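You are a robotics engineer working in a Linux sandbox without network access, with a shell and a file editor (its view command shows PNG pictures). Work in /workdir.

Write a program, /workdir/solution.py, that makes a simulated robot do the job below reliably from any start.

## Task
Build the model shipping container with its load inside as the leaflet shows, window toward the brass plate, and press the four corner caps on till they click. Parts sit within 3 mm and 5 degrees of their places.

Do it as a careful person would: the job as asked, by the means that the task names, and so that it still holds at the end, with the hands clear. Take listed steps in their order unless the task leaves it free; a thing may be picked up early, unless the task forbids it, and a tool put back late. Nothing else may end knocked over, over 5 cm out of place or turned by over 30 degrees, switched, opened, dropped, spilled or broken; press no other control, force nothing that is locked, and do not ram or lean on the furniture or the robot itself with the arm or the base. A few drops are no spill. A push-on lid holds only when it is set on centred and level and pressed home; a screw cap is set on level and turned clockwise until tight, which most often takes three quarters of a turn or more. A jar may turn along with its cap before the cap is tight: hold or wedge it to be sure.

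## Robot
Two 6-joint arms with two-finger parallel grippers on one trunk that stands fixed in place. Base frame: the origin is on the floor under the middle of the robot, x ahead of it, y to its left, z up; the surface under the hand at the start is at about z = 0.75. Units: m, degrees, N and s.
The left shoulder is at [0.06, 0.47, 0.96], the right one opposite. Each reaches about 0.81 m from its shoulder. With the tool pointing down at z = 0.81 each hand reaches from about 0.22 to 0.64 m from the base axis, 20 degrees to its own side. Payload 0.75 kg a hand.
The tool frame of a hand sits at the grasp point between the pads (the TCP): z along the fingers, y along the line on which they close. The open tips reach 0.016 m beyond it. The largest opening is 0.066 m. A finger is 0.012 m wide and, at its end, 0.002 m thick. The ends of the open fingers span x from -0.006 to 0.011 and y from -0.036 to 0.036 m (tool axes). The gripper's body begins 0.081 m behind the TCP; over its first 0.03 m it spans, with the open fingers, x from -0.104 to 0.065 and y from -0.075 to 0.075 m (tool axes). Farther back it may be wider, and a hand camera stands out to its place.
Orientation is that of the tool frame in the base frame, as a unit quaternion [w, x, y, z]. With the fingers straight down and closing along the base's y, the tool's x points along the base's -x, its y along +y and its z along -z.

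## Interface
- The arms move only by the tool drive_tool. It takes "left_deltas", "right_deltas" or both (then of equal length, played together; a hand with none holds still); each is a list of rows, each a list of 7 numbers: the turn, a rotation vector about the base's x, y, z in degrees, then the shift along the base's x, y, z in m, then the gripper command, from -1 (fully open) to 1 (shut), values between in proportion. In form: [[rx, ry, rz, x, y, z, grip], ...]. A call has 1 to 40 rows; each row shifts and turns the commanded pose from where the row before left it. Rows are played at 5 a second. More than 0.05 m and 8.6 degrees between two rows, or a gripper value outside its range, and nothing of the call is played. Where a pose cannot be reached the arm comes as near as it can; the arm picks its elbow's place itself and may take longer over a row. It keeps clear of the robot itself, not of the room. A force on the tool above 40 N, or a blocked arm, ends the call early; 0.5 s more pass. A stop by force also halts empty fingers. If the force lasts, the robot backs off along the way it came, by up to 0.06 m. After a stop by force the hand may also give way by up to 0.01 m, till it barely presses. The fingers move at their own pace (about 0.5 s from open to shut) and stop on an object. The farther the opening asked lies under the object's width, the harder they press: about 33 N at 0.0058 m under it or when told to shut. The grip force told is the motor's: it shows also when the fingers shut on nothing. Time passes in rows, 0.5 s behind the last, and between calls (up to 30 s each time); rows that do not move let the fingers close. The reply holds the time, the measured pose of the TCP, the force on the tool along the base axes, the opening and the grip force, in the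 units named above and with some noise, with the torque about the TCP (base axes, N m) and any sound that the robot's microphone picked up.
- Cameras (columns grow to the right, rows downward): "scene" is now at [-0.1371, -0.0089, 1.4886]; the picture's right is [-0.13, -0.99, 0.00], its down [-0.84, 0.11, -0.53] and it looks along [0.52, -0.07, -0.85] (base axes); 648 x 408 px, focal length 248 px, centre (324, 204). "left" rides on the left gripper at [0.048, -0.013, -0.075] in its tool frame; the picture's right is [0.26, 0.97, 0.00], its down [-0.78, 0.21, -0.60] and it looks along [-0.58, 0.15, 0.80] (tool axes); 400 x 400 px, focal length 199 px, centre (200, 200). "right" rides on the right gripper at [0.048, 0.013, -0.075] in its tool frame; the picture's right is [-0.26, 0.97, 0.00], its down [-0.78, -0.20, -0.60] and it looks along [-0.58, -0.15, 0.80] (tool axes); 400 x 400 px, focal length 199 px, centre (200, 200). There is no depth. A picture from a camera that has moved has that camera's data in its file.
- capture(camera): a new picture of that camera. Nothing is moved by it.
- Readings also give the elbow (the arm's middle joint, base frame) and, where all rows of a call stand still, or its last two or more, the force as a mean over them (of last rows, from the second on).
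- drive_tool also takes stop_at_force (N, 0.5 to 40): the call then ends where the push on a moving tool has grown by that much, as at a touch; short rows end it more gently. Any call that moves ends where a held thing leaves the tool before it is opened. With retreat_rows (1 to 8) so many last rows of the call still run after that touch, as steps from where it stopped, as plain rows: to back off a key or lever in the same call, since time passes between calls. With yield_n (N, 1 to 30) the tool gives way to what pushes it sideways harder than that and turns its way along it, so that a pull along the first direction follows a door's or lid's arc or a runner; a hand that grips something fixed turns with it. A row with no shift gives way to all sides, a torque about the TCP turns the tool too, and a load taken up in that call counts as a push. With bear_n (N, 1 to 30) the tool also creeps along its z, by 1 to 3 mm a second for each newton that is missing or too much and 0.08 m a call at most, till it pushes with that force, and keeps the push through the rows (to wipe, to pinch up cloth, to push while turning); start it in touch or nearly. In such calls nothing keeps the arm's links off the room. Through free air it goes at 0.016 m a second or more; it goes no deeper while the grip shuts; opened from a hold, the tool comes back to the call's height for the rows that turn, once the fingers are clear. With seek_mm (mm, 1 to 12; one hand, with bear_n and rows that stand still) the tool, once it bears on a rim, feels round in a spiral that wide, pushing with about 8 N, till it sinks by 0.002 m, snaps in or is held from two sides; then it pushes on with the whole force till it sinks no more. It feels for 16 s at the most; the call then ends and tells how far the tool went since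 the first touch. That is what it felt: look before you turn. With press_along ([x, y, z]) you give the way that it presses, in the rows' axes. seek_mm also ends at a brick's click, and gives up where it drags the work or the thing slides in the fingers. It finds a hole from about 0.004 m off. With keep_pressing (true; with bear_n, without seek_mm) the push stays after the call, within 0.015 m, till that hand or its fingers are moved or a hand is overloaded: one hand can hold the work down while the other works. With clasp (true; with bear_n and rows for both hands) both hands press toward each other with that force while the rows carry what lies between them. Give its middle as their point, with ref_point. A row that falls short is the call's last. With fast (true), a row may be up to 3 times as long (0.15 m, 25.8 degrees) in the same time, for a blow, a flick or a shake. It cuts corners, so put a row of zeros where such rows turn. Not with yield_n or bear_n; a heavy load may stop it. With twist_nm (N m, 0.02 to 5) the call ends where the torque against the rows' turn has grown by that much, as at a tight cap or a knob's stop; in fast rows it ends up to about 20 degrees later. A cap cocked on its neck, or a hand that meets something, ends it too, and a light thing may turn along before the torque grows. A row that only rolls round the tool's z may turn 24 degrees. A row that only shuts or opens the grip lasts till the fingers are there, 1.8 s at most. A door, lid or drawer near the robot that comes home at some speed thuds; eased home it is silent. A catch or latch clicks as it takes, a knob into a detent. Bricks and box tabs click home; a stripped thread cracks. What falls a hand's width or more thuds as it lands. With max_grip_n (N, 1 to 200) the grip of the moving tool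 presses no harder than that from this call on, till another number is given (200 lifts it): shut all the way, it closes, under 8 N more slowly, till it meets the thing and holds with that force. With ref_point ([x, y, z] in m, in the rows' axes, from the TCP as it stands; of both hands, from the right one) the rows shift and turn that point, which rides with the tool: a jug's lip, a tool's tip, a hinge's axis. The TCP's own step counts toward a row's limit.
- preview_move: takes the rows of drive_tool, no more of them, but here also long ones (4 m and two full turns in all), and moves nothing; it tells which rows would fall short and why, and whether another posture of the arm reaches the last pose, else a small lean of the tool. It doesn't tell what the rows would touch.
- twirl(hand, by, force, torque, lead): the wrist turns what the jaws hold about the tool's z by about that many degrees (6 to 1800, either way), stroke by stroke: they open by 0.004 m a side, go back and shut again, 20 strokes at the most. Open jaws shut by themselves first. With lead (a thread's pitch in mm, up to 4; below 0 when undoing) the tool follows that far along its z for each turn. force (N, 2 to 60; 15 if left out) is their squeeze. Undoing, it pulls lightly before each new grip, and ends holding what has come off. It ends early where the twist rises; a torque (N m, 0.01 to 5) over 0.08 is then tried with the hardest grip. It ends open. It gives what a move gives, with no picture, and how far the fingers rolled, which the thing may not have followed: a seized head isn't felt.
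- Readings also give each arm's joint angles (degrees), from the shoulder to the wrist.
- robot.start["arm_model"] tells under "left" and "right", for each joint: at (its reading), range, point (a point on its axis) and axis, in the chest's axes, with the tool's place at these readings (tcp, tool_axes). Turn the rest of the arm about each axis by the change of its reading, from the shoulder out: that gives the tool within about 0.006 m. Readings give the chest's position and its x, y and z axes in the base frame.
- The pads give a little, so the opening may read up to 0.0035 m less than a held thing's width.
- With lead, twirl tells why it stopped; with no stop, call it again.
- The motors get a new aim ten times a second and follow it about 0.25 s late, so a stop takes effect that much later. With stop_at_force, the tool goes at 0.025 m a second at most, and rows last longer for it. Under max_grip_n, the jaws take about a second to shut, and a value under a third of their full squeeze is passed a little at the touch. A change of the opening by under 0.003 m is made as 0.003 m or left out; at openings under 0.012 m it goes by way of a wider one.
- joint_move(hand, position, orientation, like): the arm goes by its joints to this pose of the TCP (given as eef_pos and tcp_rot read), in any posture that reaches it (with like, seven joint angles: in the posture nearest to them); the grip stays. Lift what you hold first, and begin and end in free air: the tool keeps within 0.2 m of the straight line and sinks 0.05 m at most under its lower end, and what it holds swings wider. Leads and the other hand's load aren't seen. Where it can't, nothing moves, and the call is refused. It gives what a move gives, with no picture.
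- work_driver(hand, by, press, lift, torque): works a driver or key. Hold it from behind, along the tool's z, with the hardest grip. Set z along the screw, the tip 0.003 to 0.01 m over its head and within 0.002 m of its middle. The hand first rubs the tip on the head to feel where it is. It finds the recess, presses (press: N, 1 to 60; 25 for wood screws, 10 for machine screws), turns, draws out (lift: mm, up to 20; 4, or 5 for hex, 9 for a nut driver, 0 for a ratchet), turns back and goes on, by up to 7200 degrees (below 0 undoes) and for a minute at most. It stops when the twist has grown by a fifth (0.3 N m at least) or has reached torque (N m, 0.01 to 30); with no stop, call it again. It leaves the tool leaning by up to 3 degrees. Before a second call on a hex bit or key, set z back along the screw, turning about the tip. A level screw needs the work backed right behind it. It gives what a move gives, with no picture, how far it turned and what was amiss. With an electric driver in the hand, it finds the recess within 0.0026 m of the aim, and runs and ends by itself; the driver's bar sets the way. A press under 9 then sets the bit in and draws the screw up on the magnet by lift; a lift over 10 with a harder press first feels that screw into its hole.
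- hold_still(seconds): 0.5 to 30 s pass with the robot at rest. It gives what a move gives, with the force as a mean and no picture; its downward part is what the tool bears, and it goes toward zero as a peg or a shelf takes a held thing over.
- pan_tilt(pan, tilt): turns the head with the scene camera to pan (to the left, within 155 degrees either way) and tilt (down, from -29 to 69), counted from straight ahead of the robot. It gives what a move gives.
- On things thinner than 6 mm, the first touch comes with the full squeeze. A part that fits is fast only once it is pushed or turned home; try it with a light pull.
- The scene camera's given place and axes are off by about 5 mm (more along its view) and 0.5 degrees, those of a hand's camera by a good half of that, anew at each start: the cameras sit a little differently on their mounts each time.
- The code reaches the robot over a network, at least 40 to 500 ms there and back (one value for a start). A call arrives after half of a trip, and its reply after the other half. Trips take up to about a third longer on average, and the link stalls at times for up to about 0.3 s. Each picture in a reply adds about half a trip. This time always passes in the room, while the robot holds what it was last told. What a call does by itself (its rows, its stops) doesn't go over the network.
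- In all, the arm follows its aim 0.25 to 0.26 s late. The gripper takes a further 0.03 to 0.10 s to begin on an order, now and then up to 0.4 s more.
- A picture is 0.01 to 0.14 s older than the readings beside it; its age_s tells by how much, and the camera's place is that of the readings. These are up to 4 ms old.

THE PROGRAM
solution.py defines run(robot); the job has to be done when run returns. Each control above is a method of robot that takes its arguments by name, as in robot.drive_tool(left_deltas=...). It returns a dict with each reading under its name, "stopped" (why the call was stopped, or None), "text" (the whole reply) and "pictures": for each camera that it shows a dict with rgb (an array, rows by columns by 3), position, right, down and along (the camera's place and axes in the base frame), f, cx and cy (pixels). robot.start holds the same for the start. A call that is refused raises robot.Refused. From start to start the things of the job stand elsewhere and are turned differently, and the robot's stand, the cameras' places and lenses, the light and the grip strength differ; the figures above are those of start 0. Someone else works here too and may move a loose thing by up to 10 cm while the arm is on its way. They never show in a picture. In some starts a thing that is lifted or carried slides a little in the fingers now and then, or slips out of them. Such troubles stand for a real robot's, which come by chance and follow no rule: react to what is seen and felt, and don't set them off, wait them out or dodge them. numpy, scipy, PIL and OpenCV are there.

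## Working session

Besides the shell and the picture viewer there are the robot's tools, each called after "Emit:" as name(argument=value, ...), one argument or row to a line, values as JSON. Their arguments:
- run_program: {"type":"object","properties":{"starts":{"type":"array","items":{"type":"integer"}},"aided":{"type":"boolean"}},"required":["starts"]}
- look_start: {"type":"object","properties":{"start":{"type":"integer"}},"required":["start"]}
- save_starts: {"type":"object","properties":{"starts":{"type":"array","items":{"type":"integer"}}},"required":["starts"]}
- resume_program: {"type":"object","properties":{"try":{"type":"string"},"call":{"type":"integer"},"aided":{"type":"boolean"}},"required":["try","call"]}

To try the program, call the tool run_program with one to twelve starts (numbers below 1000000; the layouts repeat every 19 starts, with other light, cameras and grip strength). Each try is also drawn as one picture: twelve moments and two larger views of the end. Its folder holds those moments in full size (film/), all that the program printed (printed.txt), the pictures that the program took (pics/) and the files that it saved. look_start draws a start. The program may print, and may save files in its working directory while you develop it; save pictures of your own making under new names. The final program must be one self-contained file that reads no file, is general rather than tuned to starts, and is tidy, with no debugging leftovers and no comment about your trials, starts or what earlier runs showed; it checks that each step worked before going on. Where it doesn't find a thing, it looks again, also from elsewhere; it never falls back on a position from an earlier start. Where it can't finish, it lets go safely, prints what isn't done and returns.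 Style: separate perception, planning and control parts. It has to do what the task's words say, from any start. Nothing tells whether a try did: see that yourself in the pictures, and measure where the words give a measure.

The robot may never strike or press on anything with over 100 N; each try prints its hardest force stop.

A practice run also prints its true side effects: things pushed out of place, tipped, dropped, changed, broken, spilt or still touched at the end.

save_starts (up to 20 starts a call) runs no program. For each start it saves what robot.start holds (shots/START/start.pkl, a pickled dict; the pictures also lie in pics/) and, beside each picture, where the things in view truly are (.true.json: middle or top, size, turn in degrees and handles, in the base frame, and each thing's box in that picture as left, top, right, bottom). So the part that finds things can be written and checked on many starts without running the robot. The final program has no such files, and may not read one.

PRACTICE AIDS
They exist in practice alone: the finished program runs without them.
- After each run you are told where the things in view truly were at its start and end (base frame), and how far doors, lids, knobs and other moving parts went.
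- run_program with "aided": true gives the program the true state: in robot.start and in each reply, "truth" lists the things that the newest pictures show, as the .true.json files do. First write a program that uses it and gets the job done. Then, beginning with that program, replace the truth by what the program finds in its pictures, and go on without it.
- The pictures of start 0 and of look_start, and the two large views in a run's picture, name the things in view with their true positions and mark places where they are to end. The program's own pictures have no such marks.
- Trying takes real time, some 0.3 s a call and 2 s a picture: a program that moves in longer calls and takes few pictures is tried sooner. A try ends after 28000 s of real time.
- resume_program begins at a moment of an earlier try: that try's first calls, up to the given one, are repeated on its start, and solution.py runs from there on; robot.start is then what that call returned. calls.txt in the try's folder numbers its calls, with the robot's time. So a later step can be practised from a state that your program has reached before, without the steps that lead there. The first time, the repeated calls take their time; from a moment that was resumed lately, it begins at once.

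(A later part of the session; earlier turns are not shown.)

View /workdir/tmp/a.png

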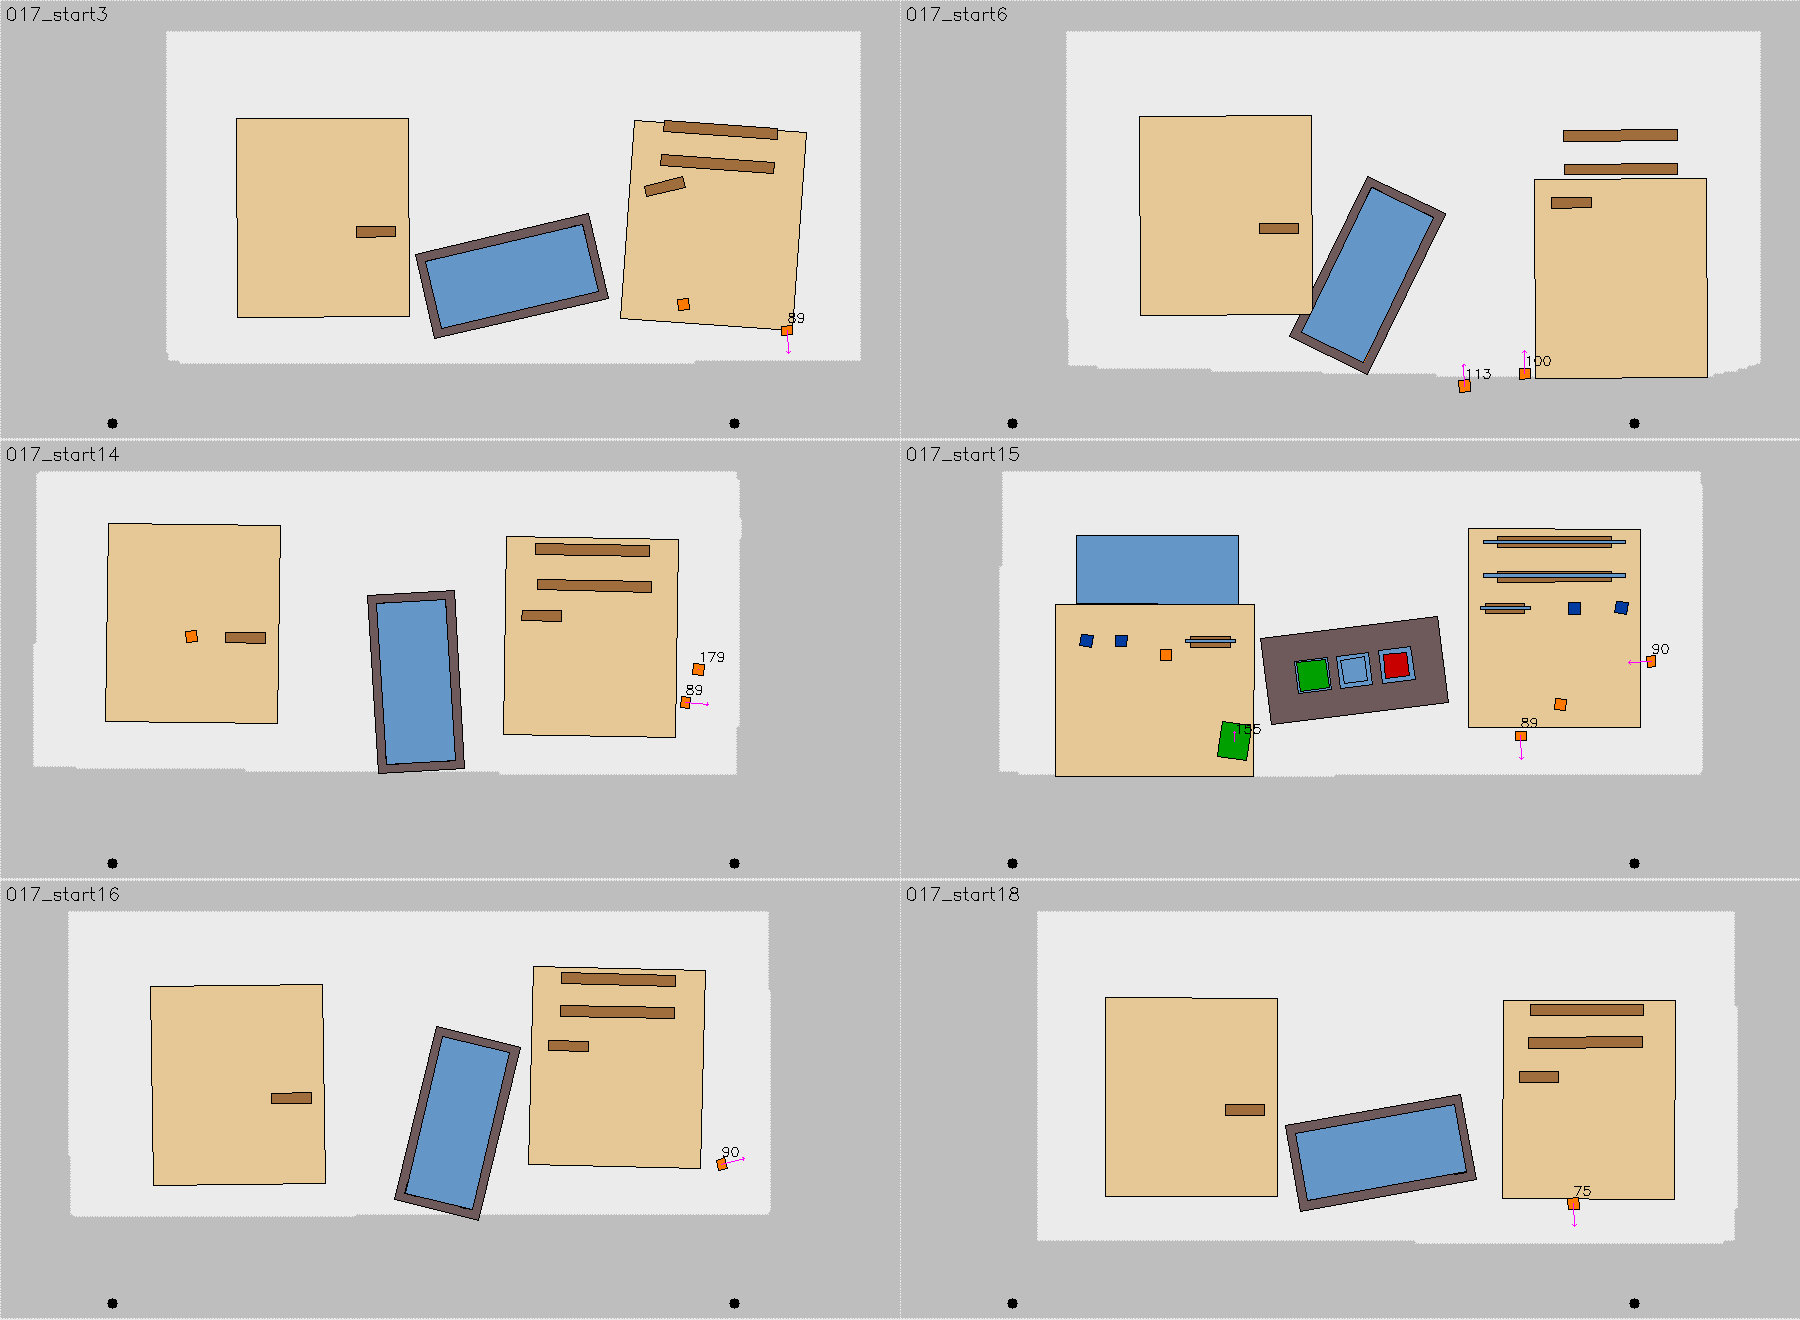

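```bash
cd /workdir; wc -l src/*.py; cat src/00_head.py src/10_shape.py src/20_kit.py
```

```text
   123 src/00_head.py
   164 src/10_shape.py
    80 src/20_kit.py
    93 src/30_arm.py
   219 src/40_belief.py
   221 src/50_picture.py
    97 src/55_search.py
   119 src/60_sight.py
   189 src/65_find.py
   154 src/70_space.py
   154 src/75_grasp.py
   197 src/78_slide.py
   211 src/80_move.py
   215 src/85_scout.py
   252 src/90_fit.py
   111 src/95_job.py
  2599 total
"""Builds the model shipping container of the leaflet with two arms.

The file has five parts: geometry (poses, the kit, the arms), perception (pictures, a filter that
calibrates the arms and follows every part, the search for parts), planning (free space, grasps,
paths, where to slide the plinth), control (moves, grips, insertions) and the job itself.
Lengths are in metres and angles in radians unless a name says otherwise.
"""
import contextlib
import functools
import itertools

import cv2
import numpy as np
from scipy.linalg import block_diag
from scipy.optimize import linear_sum_assignment
from scipy.spatial import ConvexHull, cKDTree
from scipy.spatial.transform import Rotation

MM = 1e-3
DEG = np.pi / 180
X, Y, Z = np.eye(3)


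class Trouble(Exception):
    """A step did not work out."""


class Moved(Trouble):
    """The model is not where it was."""


def note(*items):
    pass


# ======================================================================================
# Geometry: poses
# ======================================================================================

def norm(v, axis=None):
    return np.linalg.norm(v, axis=axis)


def unit(v):
    return np.asarray(v, float) / max(norm(v), 1e-12)


def wrap(angle):
    return (angle + np.pi) % (2 * np.pi) - np.pi


def rot(vector):
    return cv2.Rodrigues(np.asarray(vector, float))[0]


def rot_vector(matrix):
    return Rotation.from_matrix(matrix[:3, :3]).as_rotvec()


def pose(position=(0, 0, 0), matrix=None):
    result = np.eye(4)
    result[:3, 3] = position
    if matrix is not None:
        result[:3, :3] = matrix
    return result


def turn(vector):
    return pose(matrix=rot(vector))


def flat_pose(x, y, z, yaw):
    return pose((x, y, z), rot(Z * yaw))


def shifted(frame, shift):
    """The frame moved by a shift given in the base frame."""
    return pose(frame[:3, 3] + shift, frame[:3, :3])


def inverse(frame):
    return pose(-frame[:3, :3].T @ frame[:3, 3], frame[:3, :3].T)


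def apply(frame, points):
    return points @ frame[:3, :3].T + frame[:3, 3]


def yaw_of(frame):
    return np.arctan2(frame[1, 0], frame[0, 0])


def tilt_of(frame):
    return np.arccos(np.clip(frame[2, 2], -1, 1))


def nudge(frame, twist):
    """The frame after a small turn and shift along its own axes."""
    return frame @ pose(twist[3:], rot(twist[:3]))


def twist_between(first, second):
    step = inverse(first) @ second
    return np.r_[rot_vector(step), step[:3, 3]]


def blend(first, second, share):
    return nudge(first, twist_between(first, second) * share)


def adjoint(frame):
    """Maps a twist along the frame's own axes to one in the base frame."""
    x, y, z = frame[:3, 3]
    result = np.zeros((6, 6))
    result[:3, :3] = result[3:, 3:] = frame[:3, :3]
    result[3:, :3] = np.array([[0, -z, y], [z, 0, -x], [-y, x, 0]]) @ frame[:3, :3]
    return result


def turn_onto(source, target):
    """The shortest rotation that takes one direction to another."""
    axis = np.cross(source, target)
    return rot(unit(axis) * np.arctan2(norm(axis), np.dot(source, target)))


# ======================================================================================
# Geometry: shapes
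# ======================================================================================

def block(half_x, half_y, low, high, x=0, y=0):
    """A box in millimetres."""
    return x - half_x, x + half_x, y - half_y, y + half_y, low, high, 1


def hollow(*measures):
    """A box that is cut out of what came before."""
    return block(*measures)[:6] + (0,)


class Shape:
    """A solid of boxes and upright cylinders, with points along the edges that a camera sees.

    Each row of `marks` holds a point, its edge's direction and the normals of the two faces there.
    """

    STEP = 1.5 * MM
    PIECE = 40 * MM

    def __init__(self, blocks=(), cylinders=(), holes=()):
        self.cylinders = np.array(cylinders, float).reshape(-1, 5) * MM
        self.boxes, chains = np.zeros((0, 2, 3)), []
        if len(blocks):
            grid, cells = self._cells(np.array(blocks, float))
            self.boxes = self._boxes(grid, cells) * MM
            chains = [self._line(*crease) for crease in self._creases(grid, cells)]
        for x, y, radius, low, high in self.cylinders:
            chains += [self._ring(x, y, radius, low, -Z), self._ring(x, y, radius, high, Z)]
        for x, y, radius, z in np.array(holes, float).reshape(-1, 4) * MM:
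            chains.append(self._ring(x, y, radius, z, Z if z > 0 else -Z))
        self.marks = np.vstack(chains)
        self.order = np.concatenate([np.arange(len(chain)) - len(chain) // 2 for chain in chains])
        pieces, first = [], 0
        for chain in chains:
            count = 4 if np.ptp(chain[:, 1], axis=0).any() else int(np.ceil(len(chain) * self.STEP / self.PIECE))
            pieces.append(first + np.arange(len(chain)) * count // len(chain))
            first += count
        self.pieces = np.concatenate(pieces)
        self.low, self.high = self.marks[:, 0].min(0), self.marks[:, 0].max(0)
        self.middle, self.radius = (self.low + self.high) / 2, norm(self.high - self.low) / 2
        self.corners = np.array(list(itertools.product(*zip(self.low, self.high))))

    @staticmethod
    def _cells(blocks):
        grid = [np.unique(blocks[:, 2 * a:2 * a + 2].round(5)) for a in range(3)]
        cells = np.zeros([len(g) + 1 for g in grid], int)
        for row in blocks:
            spans = [np.searchsorted(grid[a], row[2 * a:2 * a + 2].round(5)) + 1 for a in range(3)]
            cells[tuple(slice(*span) for span in spans)] = row[6]
        return grid, cells

    @staticmethod
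    def _boxes(grid, cells):
        left, boxes = cells > 0, []
        for low in np.argwhere(left):
            if left[tuple(low)]:
                high = low + 1
                for axis in (2, 1, 0):
                    step = np.eye(3, dtype=int)[axis]
                    while left[tuple(map(slice, low, high + step))].all():
                        high = high + step
                left[tuple(map(slice, low, high))] = False
                boxes.append([[grid[a][end[a] - 1] for a in range(3)] for end in (low, high)])
        return np.array(boxes)

    @staticmethod
    def _creases(grid, cells):
        """The ends of each outer edge, and the normals of its two faces."""
        for a, b, c in ((0, 1, 2), (1, 2, 0), (2, 0, 1)):
            view = cells.transpose(b, c, a)
            outward = [(np.eye(3)[b] * u, np.eye(3)[c] * v) for u in (1, -1) for v in (1, -1)]
            for i, j in np.ndindex(len(grid[b]), len(grid[c])):
                around = view[i:i + 2, j:j + 2].reshape(4, -1)
                steps = np.diff((around.sum(0) == 1).astype(int))
                for start, end in zip(np.flatnonzero(steps > 0), np.flatnonzero(steps < 0)):
                    ends = np.zeros((2, 3))
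                    ends[:, a], ends[:, b], ends[:, c] = grid[a][[start, end]], grid[b][i], grid[c][j]
                    yield (*(ends * MM), *outward[around[:, start + 1].argmax()])

    def _line(self, start, end, first, second):
        count = max(1, int(norm(end - start) / self.STEP))
        marks = np.tile([start, unit(end - start), first, second], (count, 1, 1))
        marks[:, 0] += (np.arange(count)[:, None] + 0.5) / count * (end - start)
        return marks

    def _ring(self, x, y, radius, z, face):
        angles = np.linspace(0, 2 * np.pi, max(12, int(2 * np.pi * radius / self.STEP)), endpoint=False)
        out = np.c_[np.cos(angles), np.sin(angles), 0 * angles]
        return np.stack([(x, y, z) + radius * out, np.cross(Z, out), out, 0 * out + face], 1)

    def _flank(self, cylinder, angle, spread=0.0):
        x, y, radius, low, high = cylinder
        foot = (x, y, 0) + radius * rot(Z * angle)[:, 0]
        return self._line(foot + Z * low, foot + Z * high, *[rot(Z * (angle + d))[:, 0] for d in (-spread, spread)])

    def edges(self, eye, stride):
        """Every so many marks and their piece numbers, with the cylinders' outlines as the eye sees them."""
        keep = self.order % stride == 0
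        marks, pieces = [self.marks[keep]], [self.pieces[keep]]
        for cylinder in self.cylinders:
            dx, dy = eye[:2] - cylinder[:2]
            if np.hypot(dx, dy) > 1.2 * cylinder[2]:
                for sign in (-1, 1):
                    angle = np.arctan2(dy, dx) + sign * np.arccos(cylinder[2] / np.hypot(dx, dy))
                    marks.append(self._flank(cylinder, angle)[stride // 2::stride])
                    pieces.append(np.full(len(marks[-1]), self.pieces[-1] + len(marks)))
        return np.vstack(marks), np.concatenate(pieces)

    def sketch(self, count):
        """About so many marks for any view, and which of them show only as part of the outline."""
        flanks = [self._flank(cylinder, angle, 18 * DEG)
                  for cylinder in self.cylinders for angle in np.arange(10) * 36 * DEG]
        marks = np.vstack([self.marks] + flanks)
        chosen = np.unique((np.arange(count) + 0.5) * len(marks) // count).astype(int)
        return marks[chosen], chosen >= len(self.marks)

    def filling(self, count, depth):
        """So many points spread through the solid, at least that deep in it."""
        spread = (np.arange(1, 200 * count)[:, None] * [0.8191725, 0.6710436, 0.5497005]) % 1
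        points = self.low + spread * (self.high - self.low)
        return points[self.distance(points) < -depth][:count]

    def hides(self, eye, points, margin=0.0):
        """Whether the solid, grown by the margin, lies between the eye and each point."""
        rays = points - eye
        rays[np.abs(rays) < 1e-12] = 1e-12
        least = 0.05 * MM / norm(rays, 1)[:, None]
        hidden = np.zeros(len(points), bool)
        if len(self.boxes):
            enter, leave = 0.0, 1.0
            for a in range(3):
                first = (self.boxes[:, 0, a] - margin - eye[a]) / rays[:, a:a + 1]
                second = (self.boxes[:, 1, a] + margin - eye[a]) / rays[:, a:a + 1]
                enter = np.maximum(enter, np.minimum(first, second))
                leave = np.minimum(leave, np.maximum(first, second))
            hidden |= (leave - enter > least).any(1)
        for x, y, radius, low, high in self.cylinders:
            start = eye[:2] - (x, y)
            a, b = (rays[:, :2] ** 2).sum(1), rays[:, :2] @ start
            root = np.sqrt(np.maximum(b * b - a * (start @ start - (radius + margin - 0.02 * MM) ** 2), 0))
            first, second = (low - margin - eye[2]) / rays[:, 2], (high + margin - eye[2]) / rays[:, 2]
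            enter = np.maximum(np.maximum((-b - root) / a, np.minimum(first, second)), 0)
            leave = np.minimum(np.minimum((-b + root) / a, np.maximum(first, second)), 1)
            hidden |= leave - enter > least[:, 0]
        return hidden

    def distance(self, points):
        """How far each point is from the solid; below zero inside."""
        result = np.full(len(points), np.inf)
        if len(self.boxes):
            out = np.maximum(self.boxes[:, 0] - points[:, None], points[:, None] - self.boxes[:, 1])
            result = (norm(np.maximum(out, 0), 2) + np.minimum(out.max(2), 0)).min(1)
        for x, y, radius, low, high in self.cylinders:
            side = np.hypot(points[:, 0] - x, points[:, 1] - y) - radius
            end = np.maximum(low - points[:, 2], points[:, 2] - high)
            inside = np.minimum(np.maximum(side, end), 0)
            result = np.minimum(result, np.hypot(np.maximum(side, 0), np.maximum(end, 0)) + inside)
        return result


# ======================================================================================
# Geometry: the kit. Each origin is the middle of the thing's underside.
# ======================================================================================

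TABLE = 0.75
BOARD_TOP = TABLE + 12 * MM
RACK_FLOOR = TABLE + 4 * MM
RODS = [(x, y) for x in (-113, 113) for y in (-43, 43)]
ROD_TOP = 122 * MM


class Kind:
    """One sort of thing: how many there are, their colour and shape, and how they are gripped.

    folds: in how many turns about its axis it looks alike (0 if it is round).
    cue: a colour and a height on the axis where that shows.
    tipped: by how many degrees it may lie tipped over. reversible: whether both ends are alike.
    grip: the height on the axis where the pads take it, and its width there, in millimetres.
    solid: a simpler shape to keep clear of.
    """

    def __init__(self, name, count, colour, folds, shape, grip=(0, 0), cue=None, tipped=(), reversible=False,
                 solid=None):
        self.name, self.count, self.colour, self.folds, self.shape = name, count, colour, folds, shape
        self.height, self.solid = shape.high[2], solid or shape
        self.grip_height, self.width = np.array(grip) * MM
        self.cue = cue or (colour, self.height / 2)
        self.sketches = {count: shape.sketch(count) for count in (60, 200)}
        self.filling, self.bulk = shape.filling(24, 1 * MM), self.solid.filling(24, 1 * MM)
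        self.stances = [self.resting(rot(Y * angle * DEG)) for angle in (0, *tipped)]
        ends = [np.eye(4), pose(Z * self.height, rot(Y * np.pi))][:1 + reversible]
        self.turns = np.array([end @ turn(Z * 2 * np.pi * share / (folds or 24))
                               for end in ends for share in range(folds or 24)])

    def resting(self, matrix):
        """The pose with that rotation in which the thing rests on the origin, its middle above it."""
        middle, lowest = matrix @ self.shape.middle, (self.shape.marks[:, 0] @ matrix[2]).min()
        return pose((-middle[0], -middle[1], -lowest if matrix[2, 2] < 1 else 0), matrix)


def panel(name, colour, half_length, frame=None):
    plate = block(half_length, 1.9, 0, 84)
    shape = Shape([plate, hollow(half_length - frame, 1.9, frame, 84 - frame)] if frame else [plate])
    kind = Kind(name, 1, colour, 2, shape, grip=(72, 3.8), cue=(colour, 80 * MM if frame else 50 * MM),
                solid=Shape([plate]))
    kind.rack = Shape([block(0.8 * half_length, 2.7, 8, 20, 0, y) for y in (-5.3, 5.3)])
    return kind


PLINTH = Kind("plinth", 1, "plinth", 2, Shape(
    [block(134.6, 65.5, 0.5, 12.7), block(121.9, 51.9, 12.7, 22.7)]
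    + [hollow(25.8, 25.8, 17.7, 22.7, x, 0) for x in (-64, 0, 64)]
    + [block(2.85, 2.85, 22.7, 107.4, x, y) for x, y in RODS],
    [(x, y, 2.8, 107.4, 121.5) for x, y in RODS]), cue=("plinth", 18 * MM))
ROD = Kind("rod", 4, "plinth", 4, Shape([block(2.85, 2.85, 22.7, 107.4)]), grip=(44, 5.7))
BOARD = Kind("board", 2, "wood", 2, Shape([block(150, 130, 0, 12)]))
PALLET = Kind("pallet", 3, "wood", 4, Shape([block(24.9, 24.9, 0, 16), hollow(18.85, 18.85, 11, 16)]),
              grip=(13.5, 49.8))
BIN = Kind("bin", 2, "green", 4, Shape(
    [block(18, 18, 0, 4.5), block(21.8, 21.8, 4.5, 33), hollow(18.85, 18.85, 29, 33)]),
    grip=(23, 43.6), tipped=(90, 180))
MARBLE = Kind("marble block", 1, "white", 4, Shape([block(17.8, 17.8, 0, 46)]), grip=(33, 35.6), tipped=(90,),
              reversible=True)
DRUM = Kind("drum", 1, "red", 0, Shape(cylinders=[(0, 0, 17.6, 0, 48)]), grip=(33, 35.2), tipped=(90,),
            reversible=True)
POST = Kind("post", 4, "blue", 4, Shape(
    [block(8.85, 8.85, 0, 85), hollow(3.4, 3.4, 0, 85)]
    + [hollow(2.6, 2.25, 0, 85, 0, y) for y in (-6.75, 6.75)]
    + [hollow(2.25, 2.6, 0, 85, x, 0) for x in (-6.75, 6.75)]),
    grip=(70, 17.7), tipped=(90,), reversible=True, solid=Shape([block(8.85, 8.85, 0, 85)]))
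SHORT_WALL, LONG_WALL = panel("short wall", "blue", 37.4), panel("long wall", "blue", 107.4)
DOOR, WINDOW = panel("door", "ivory", 37.4), panel("window", "sky", 107.4, frame=9)
ROOF = Kind("roof", 1, "blue", 2, Shape(
    [block(122, 52, 0, 4), block(30, 10, 4, 22)], holes=[(x, y, 3.4, 4) for x, y in RODS]),
    grip=(14, 20), cue=("yellow", 14 * MM))
CAP = Kind("cap", 4, "orange", 0, Shape(cylinders=[(0, 0, 8.35, 0, 13.5)]), grip=(8.7, 16.7), tipped=(90,))
WALLS = (SHORT_WALL, LONG_WALL, DOOR, WINDOW)
PARTS = (ROOF, LONG_WALL, WINDOW, SHORT_WALL, BIN, DRUM, POST, DOOR, MARBLE, CAP, PALLET)
```

```bash
cd /workdir; cat src/30_arm.py src/40_belief.py
```

```text
# ======================================================================================
# Geometry: the arms
# ======================================================================================

SIDES = {"left": 1, "right": -1}
UPPER_ARM, FOREARM, WRIST_TO_TOOL = np.array([0.06, 0, 0.3]), 0.3, 0.2
JOINT_RANGE = np.array([[-60, -60, 30, -150, 15, -170], [100, 67, 165, 150, 122, 170]]) * DEG
CAMERA_MOUNT = {"left": pose((0.0482, -0.0127, -0.0744), rot(np.array([-31.15, -23.95, 72.45]) * DEG)),
                "right": pose((0.0482, 0.0127, -0.0744), rot(np.array([-25.69, -33.38, 100.81]) * DEG))}
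WIDEST = 66 * MM
PADS = np.array([3, 0, 10]) * MM
# Sections through a finger along the tool's z: height, span in x and thickness, in millimetres.
FINGER = np.array([(16, -2, 8.5, 2), (-10, -8, 14, 8), (-44, -15, 23, 17), (-56, -17, 31, 20), (-72, -18, 28, 20)])


def about(axis, angles):
    """Rotation matrices about one of the three axes."""
    result = np.zeros(np.shape(angles) + (3, 3))
    b, c = (axis + 1) % 3, (axis + 2) % 3
    result[..., axis, axis] = 1
    result[..., b, b] = result[..., c, c] = np.cos(angles)
    result[..., c, b] = np.sin(angles)
    result[..., b, c] = -np.sin(angles)
    return result


class Chain:
    """The links of one arm, from the shoulder to the tool."""

    def __init__(self, side):
        self.side = side
        self.shoulder = np.array([0.06, 0.47 * side, 0.96])

    def forward(self, joints):
        """The tool's pose, and a point on each joint's axis with that axis."""
        upper = about(2, -self.side * joints[0]) @ about(1, joints[1])
        fore = upper @ about(1, joints[2] - np.pi / 2)
        bend = fore @ about(0, -self.side * joints[3]) @ about(1, joints[4])
        hand = bend @ about(0, -self.side * joints[5]) @ about(1, np.pi / 2)
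        elbow = self.shoulder + upper @ UPPER_ARM
        wrist = elbow + FOREARM * fore[:, 0]
        points = np.array([self.shoulder, self.shoulder, elbow, wrist, wrist, wrist])
        axes = np.array([-self.side * Z, upper[:, 1], upper[:, 1], -self.side * fore[:, 0], bend[:, 1],
                         -self.side * bend[:, 0]])
        return pose(wrist + WRIST_TO_TOOL * hand[:, 2], hand), points, axes

    def tool(self, joints):
        return self.forward(joints)[0]

    def jacobian(self, joints):
        """How each joint turns the tool and shifts the TCP, along the base's axes."""
        tool, points, axes = self.forward(joints)
        return np.c_[axes, np.cross(axes, tool[:3, 3] - points)].T

    def fit(self, joints, tool):
        """The joint angles that agree best with two rounded readings: of the joints and of the tool's pose."""
        first, weights = self.tool(joints), np.array([1, 1, 1, 17, 17, 17])
        error = np.r_[rot_vector(tool @ inverse(first)), (tool - first)[:3, 3]] * weights
        rows = self.jacobian(joints) * weights[:, None]
        return joints + np.linalg.solve(rows.T @ rows + np.eye(6), rows.T @ error)

    def solve(self, tools):
        """The joint angles for one or many tool poses, with the elbow up; a straight arm if too far."""
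        wrist = tools[..., :3, 3] - WRIST_TO_TOOL * tools[..., :3, 2] - self.shoulder
        reach, upper, offset = norm(wrist, -1), norm(UPPER_ARM), np.arctan2(UPPER_ARM[2], UPPER_ARM[0])
        azimuth = np.arctan2(wrist[..., 1], wrist[..., 0])
        lift = np.arccos(np.clip((upper ** 2 + reach ** 2 - FOREARM ** 2) / (2 * upper * reach), -1, 1))
        fold = np.arccos(np.clip((reach ** 2 - upper ** 2 - FOREARM ** 2) / (2 * upper * FOREARM), -1, 1))
        shoulder, elbow = offset - np.arcsin(wrist[..., 2] / reach) - lift, fold + np.pi / 2 - offset
        fore = about(2, azimuth) @ about(1, shoulder + elbow - np.pi / 2)
        rest = np.swapaxes(fore, -1, -2) @ tools[..., :3, :3] @ about(1, -np.pi / 2)
        return np.stack([-self.side * azimuth, shoulder, elbow,
                         -self.side * np.arctan2(rest[..., 1, 0], -rest[..., 2, 0]),
                         np.arccos(np.clip(rest[..., 0, 0], -1, 1)),
                         -self.side * np.arctan2(rest[..., 0, 1], rest[..., 0, 2])], -1)


def finger_corners(opening):
    """The corners of each of the two fingers, in the tool's frame."""
    corners = np.array([(x, y, z) for z, *span, thickness in FINGER for x in span for y in (0, thickness)]) * MM
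    return [(corners + Y * opening / 2) * (1, sign, 1) for sign in (1, -1)]


@functools.lru_cache(maxsize=None)
def gripper_shape(opening):
    """The gripper as the other arm meets and sees it, at an opening in whole millimetres."""
    return Shape([block(9, opening / 2 + 7, -25, 16, 3), block(20, opening / 2 + 18, -70, -25, 4),
                  block(20, 75, -105, -70, 2), block(86, 28, -130, -70, -18)], [(0, 0, 42, -240, -105)])


FOREARM_SHAPE = Shape(cylinders=[(0, 0, 38, 0, 330)])


# ======================================================================================
# Perception: one Kalman filter over the arms' errors, the cameras' mounts and all things
# ======================================================================================

def spread(tilt, yaw, across, up):
    """Standard deviations for the six entries of a twist, from degrees and millimetres."""
    return np.array([tilt * DEG, tilt * DEG, yaw * DEG, across * MM, across * MM, up * MM])


class Frame:
    """A pose relative to a parent frame (None is the base), with its six entries in the filter."""

    def __init__(self, parent, local):
        self.parent, self.local, self.slot = parent, local, None

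    @property
    def pose(self):
        return self.local if self.parent is None else self.parent.pose @ self.local

    def jacobian(self, size):
        """How the filter's entries move this frame, as a twist in the base frame."""
        result = np.zeros((6, size)) if self.parent is None else self.parent.jacobian(size)
        result[:, self.slot] += adjoint(self.pose)
        return result

    def state(self):
        return self.local

    def correct(self, start, change):
        self.local = nudge(start, change)


class Thing(Frame):
    def __init__(self, kind, local):
        super().__init__(None, local)
        self.kind, self.shape, self.solid = kind, kind.shape, kind.solid

    @property
    def middle(self):
        return apply(self.pose, self.shape.middle)


class Fixture:
    """Something in the way that is not measured."""

    def __init__(self, shape, place):
        self.shape, self.solid, self.pose = shape, shape, place


class Linkage:
    """Where an arm's links put the tool, given the readings and the errors of its joints and base."""

    def __init__(self, chain):
        self.chain, self.joints, self.errors, self.slot = chain, np.zeros(6), np.zeros(9), None

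    @property
    def pose(self):
        return self.pose_at(self.joints)

    def pose_at(self, joints):
        return shifted(self.chain.tool(joints + self.errors[:6]), self.errors[6:])

    def joints_for(self, tools):
        tools = np.array(tools)
        tools[..., :3, 3] -= self.errors[6:]
        return self.chain.solve(tools) - self.errors[:6]

    def jacobian(self, size):
        _, points, axes = self.chain.forward(self.joints + self.errors[:6])
        result = np.zeros((6, size))
        result[:, self.slot] = np.c_[np.c_[axes, np.cross(points + self.errors[6:], axes)].T, np.eye(6)[:, 3:]]
        return result

    def state(self):
        return self.errors

    def correct(self, start, change):
        self.errors = start + change


class Hand(Frame):
    """The true tool frame: the linkage's, but for a small error that changes with the posture."""

    WOBBLE = spread(0.1, 0.1, 0.3, 0.3)

    def __init__(self, name):
        super().__init__(Linkage(Chain(SIDES[name])), np.eye(4))
        self.name, self.opening = name, WIDEST
        self.camera = Frame(self, CAMERA_MOUNT[name])

    def pose_at(self, joints):
        return self.parent.pose_at(joints) @ self.local

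    def joints_for(self, tools):
        return self.parent.joints_for(tools @ inverse(self.local))

    def limbs(self):
        elbow, wrist = self.parent.chain.forward(self.parent.joints + self.parent.errors[:6])[1][2:4]
        return [Fixture(gripper_shape(round(self.opening / MM)), self.pose),
                Fixture(FOREARM_SHAPE, pose(wrist, turn_onto(Z, elbow - wrist)))]


class Belief:
    """What is known of the robot and the things, and how well."""

    def __init__(self):
        self.cov, self.members, self.things, self.fixtures = np.zeros((0, 0)), [], [], []
        self.table_sides = np.array([[-1.0, 0, 0.25]])
        self.hands = {name: Hand(name) for name in SIDES}
        for hand in self.hands.values():
            self.enter(hand.parent, np.r_[np.array([1.5, 1.2, 1.2, 2.2, 2.2, 2.2]) * DEG, [1.2 * MM] * 3])
            self.enter(hand, hand.WOBBLE)
            self.enter(hand.camera, spread(0.35, 0.35, 2.5, 3))

    def enter(self, member, sigmas):
        size = len(self.cov)
        member.slot = slice(size, size + len(sigmas))
        self.cov = np.pad(self.cov, (0, len(sigmas)))
        self.members.append(member)
        self.reset(member, sigmas)
        return member

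    def add(self, kind, place, sigmas):
        self.things.append(self.enter(Thing(kind, place), sigmas))
        return self.things[-1]

    def remove(self, thing):
        self.things.remove(thing)
        self.members.remove(thing)
        self.cov = np.delete(np.delete(self.cov, thing.slot, 0), thing.slot, 1)
        for member in self.members:
            if member.slot.start > thing.slot.start:
                member.slot = slice(member.slot.start - 6, member.slot.stop - 6)

    def all(self, kind):
        return [thing for thing in self.things if thing.kind is kind]

    def other(self, hand):
        return next(other for other in self.hands.values() if other is not hand)

    def held(self, hand):
        return next((thing for thing in self.things if thing.parent is hand), None)

    def bodies(self, hand=None):
        """All things and fixtures, and the arm that this hand may meet."""
        return self.things + self.fixtures + (self.other(hand).limbs() if hand else [])

    def table_room(self, points):
        """How far inside the table's edge each point lies."""
        return -(points[:, :2] @ self.table_sides[:, :2].T + self.table_sides[:, 2]).max(1)

    def reset(self, member, sigmas):
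        self.cov[member.slot] = self.cov[:, member.slot] = 0
        self.loosen(member, sigmas)

    def loosen(self, member, sigmas, axes=None):
        """Adds doubt along the member's own axes, or along those of a pose in the base frame."""
        root = np.diag(sigmas) if axes is None else adjoint(inverse(member.pose) @ axes) * sigmas
        self.cov[member.slot, member.slot] += root @ root.T

    def put(self, thing, parent, place, sigmas):
        """Takes the thing to be at that place in the base frame, riding on the parent."""
        thing.parent, thing.local = parent, place if parent is None else inverse(parent.pose) @ place
        self.reset(thing, sigmas)

    def reframe(self, thing, step):
        """Turns the frame of a thing by one of the turns that leave it looking the same."""
        change = np.eye(len(self.cov))
        change[thing.slot, thing.slot] = adjoint(inverse(step))
        thing.local, self.cov = thing.local @ step, change @ self.cov @ change.T

    def read(self, hand, joints, opening):
        """Takes new readings of an arm; the farther it went, the less is known of its wobble."""
        kept = np.exp(-norm((joints - hand.parent.joints) * [5, 5, 4, 2, 2, 1.5]))
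        hand.parent.joints, hand.opening = joints, opening
        hand.local = blend(np.eye(4), hand.local, kept)
        self.cov[hand.slot] *= kept
        self.cov[:, hand.slot] *= kept
        self.loosen(hand, hand.WOBBLE * np.sqrt(1 - kept ** 2))

    def relation(self, frame, other):
        """How the filter's entries move the frame against another, as a twist along its own axes."""
        size = len(self.cov)
        return adjoint(inverse(frame.pose)) @ (frame.jacobian(size) - (other.jacobian(size) if other else 0))

    def doubt(self, frame, other):
        rows = self.relation(frame, other)
        return rows @ self.cov @ rows.T

    def update(self, camera, measure, rounds, hints=()):
        """An iterated update. measure(round) gives (thing, information, pull) against the camera.

        Hints are (thing, twist) pairs: where a search found things, for the first round to start from.
        """
        starts, change = [member.state() for member in self.members], np.zeros(len(self.cov))
        shrink = 0
        for step in range(-1 if hints else 0, rounds):
            firm = np.diag(spread(0.3, 0.3, 0.3, 0.3) ** -2)
            found = [(thing, firm, firm @ twist) for thing, twist in hints] if step < 0 else measure(step)
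            if not found:
                break
            rows = np.vstack([self.relation(thing, camera) for thing, _, _ in found])
            information = block_diag(*[item[1] for item in found])
            pull = np.concatenate([item[2] for item in found]) + information @ rows @ change
            reach = self.cov @ rows.T
            gain = reach @ np.linalg.inv(np.eye(len(rows)) + information @ rows @ reach)
            change, shrink = gain @ pull, gain @ information @ reach.T
            for member, start in zip(self.members, starts):
                member.correct(start, change[member.slot])
        self.cov = self.cov - shrink
        self.cov = (self.cov + self.cov.T) / 2

    def pin(self, thing, place, sigmas, against=None):
        """Takes it as measured that the thing is at that place, with these errors along the base's axes."""
        axes = block_diag(place[:3, :3], place[:3, :3])
        information = axes.T @ np.diag(sigmas ** -2.0) @ axes
        self.update(against, lambda step: [(thing, information, information @ twist_between(thing.pose, place))], 2)
```

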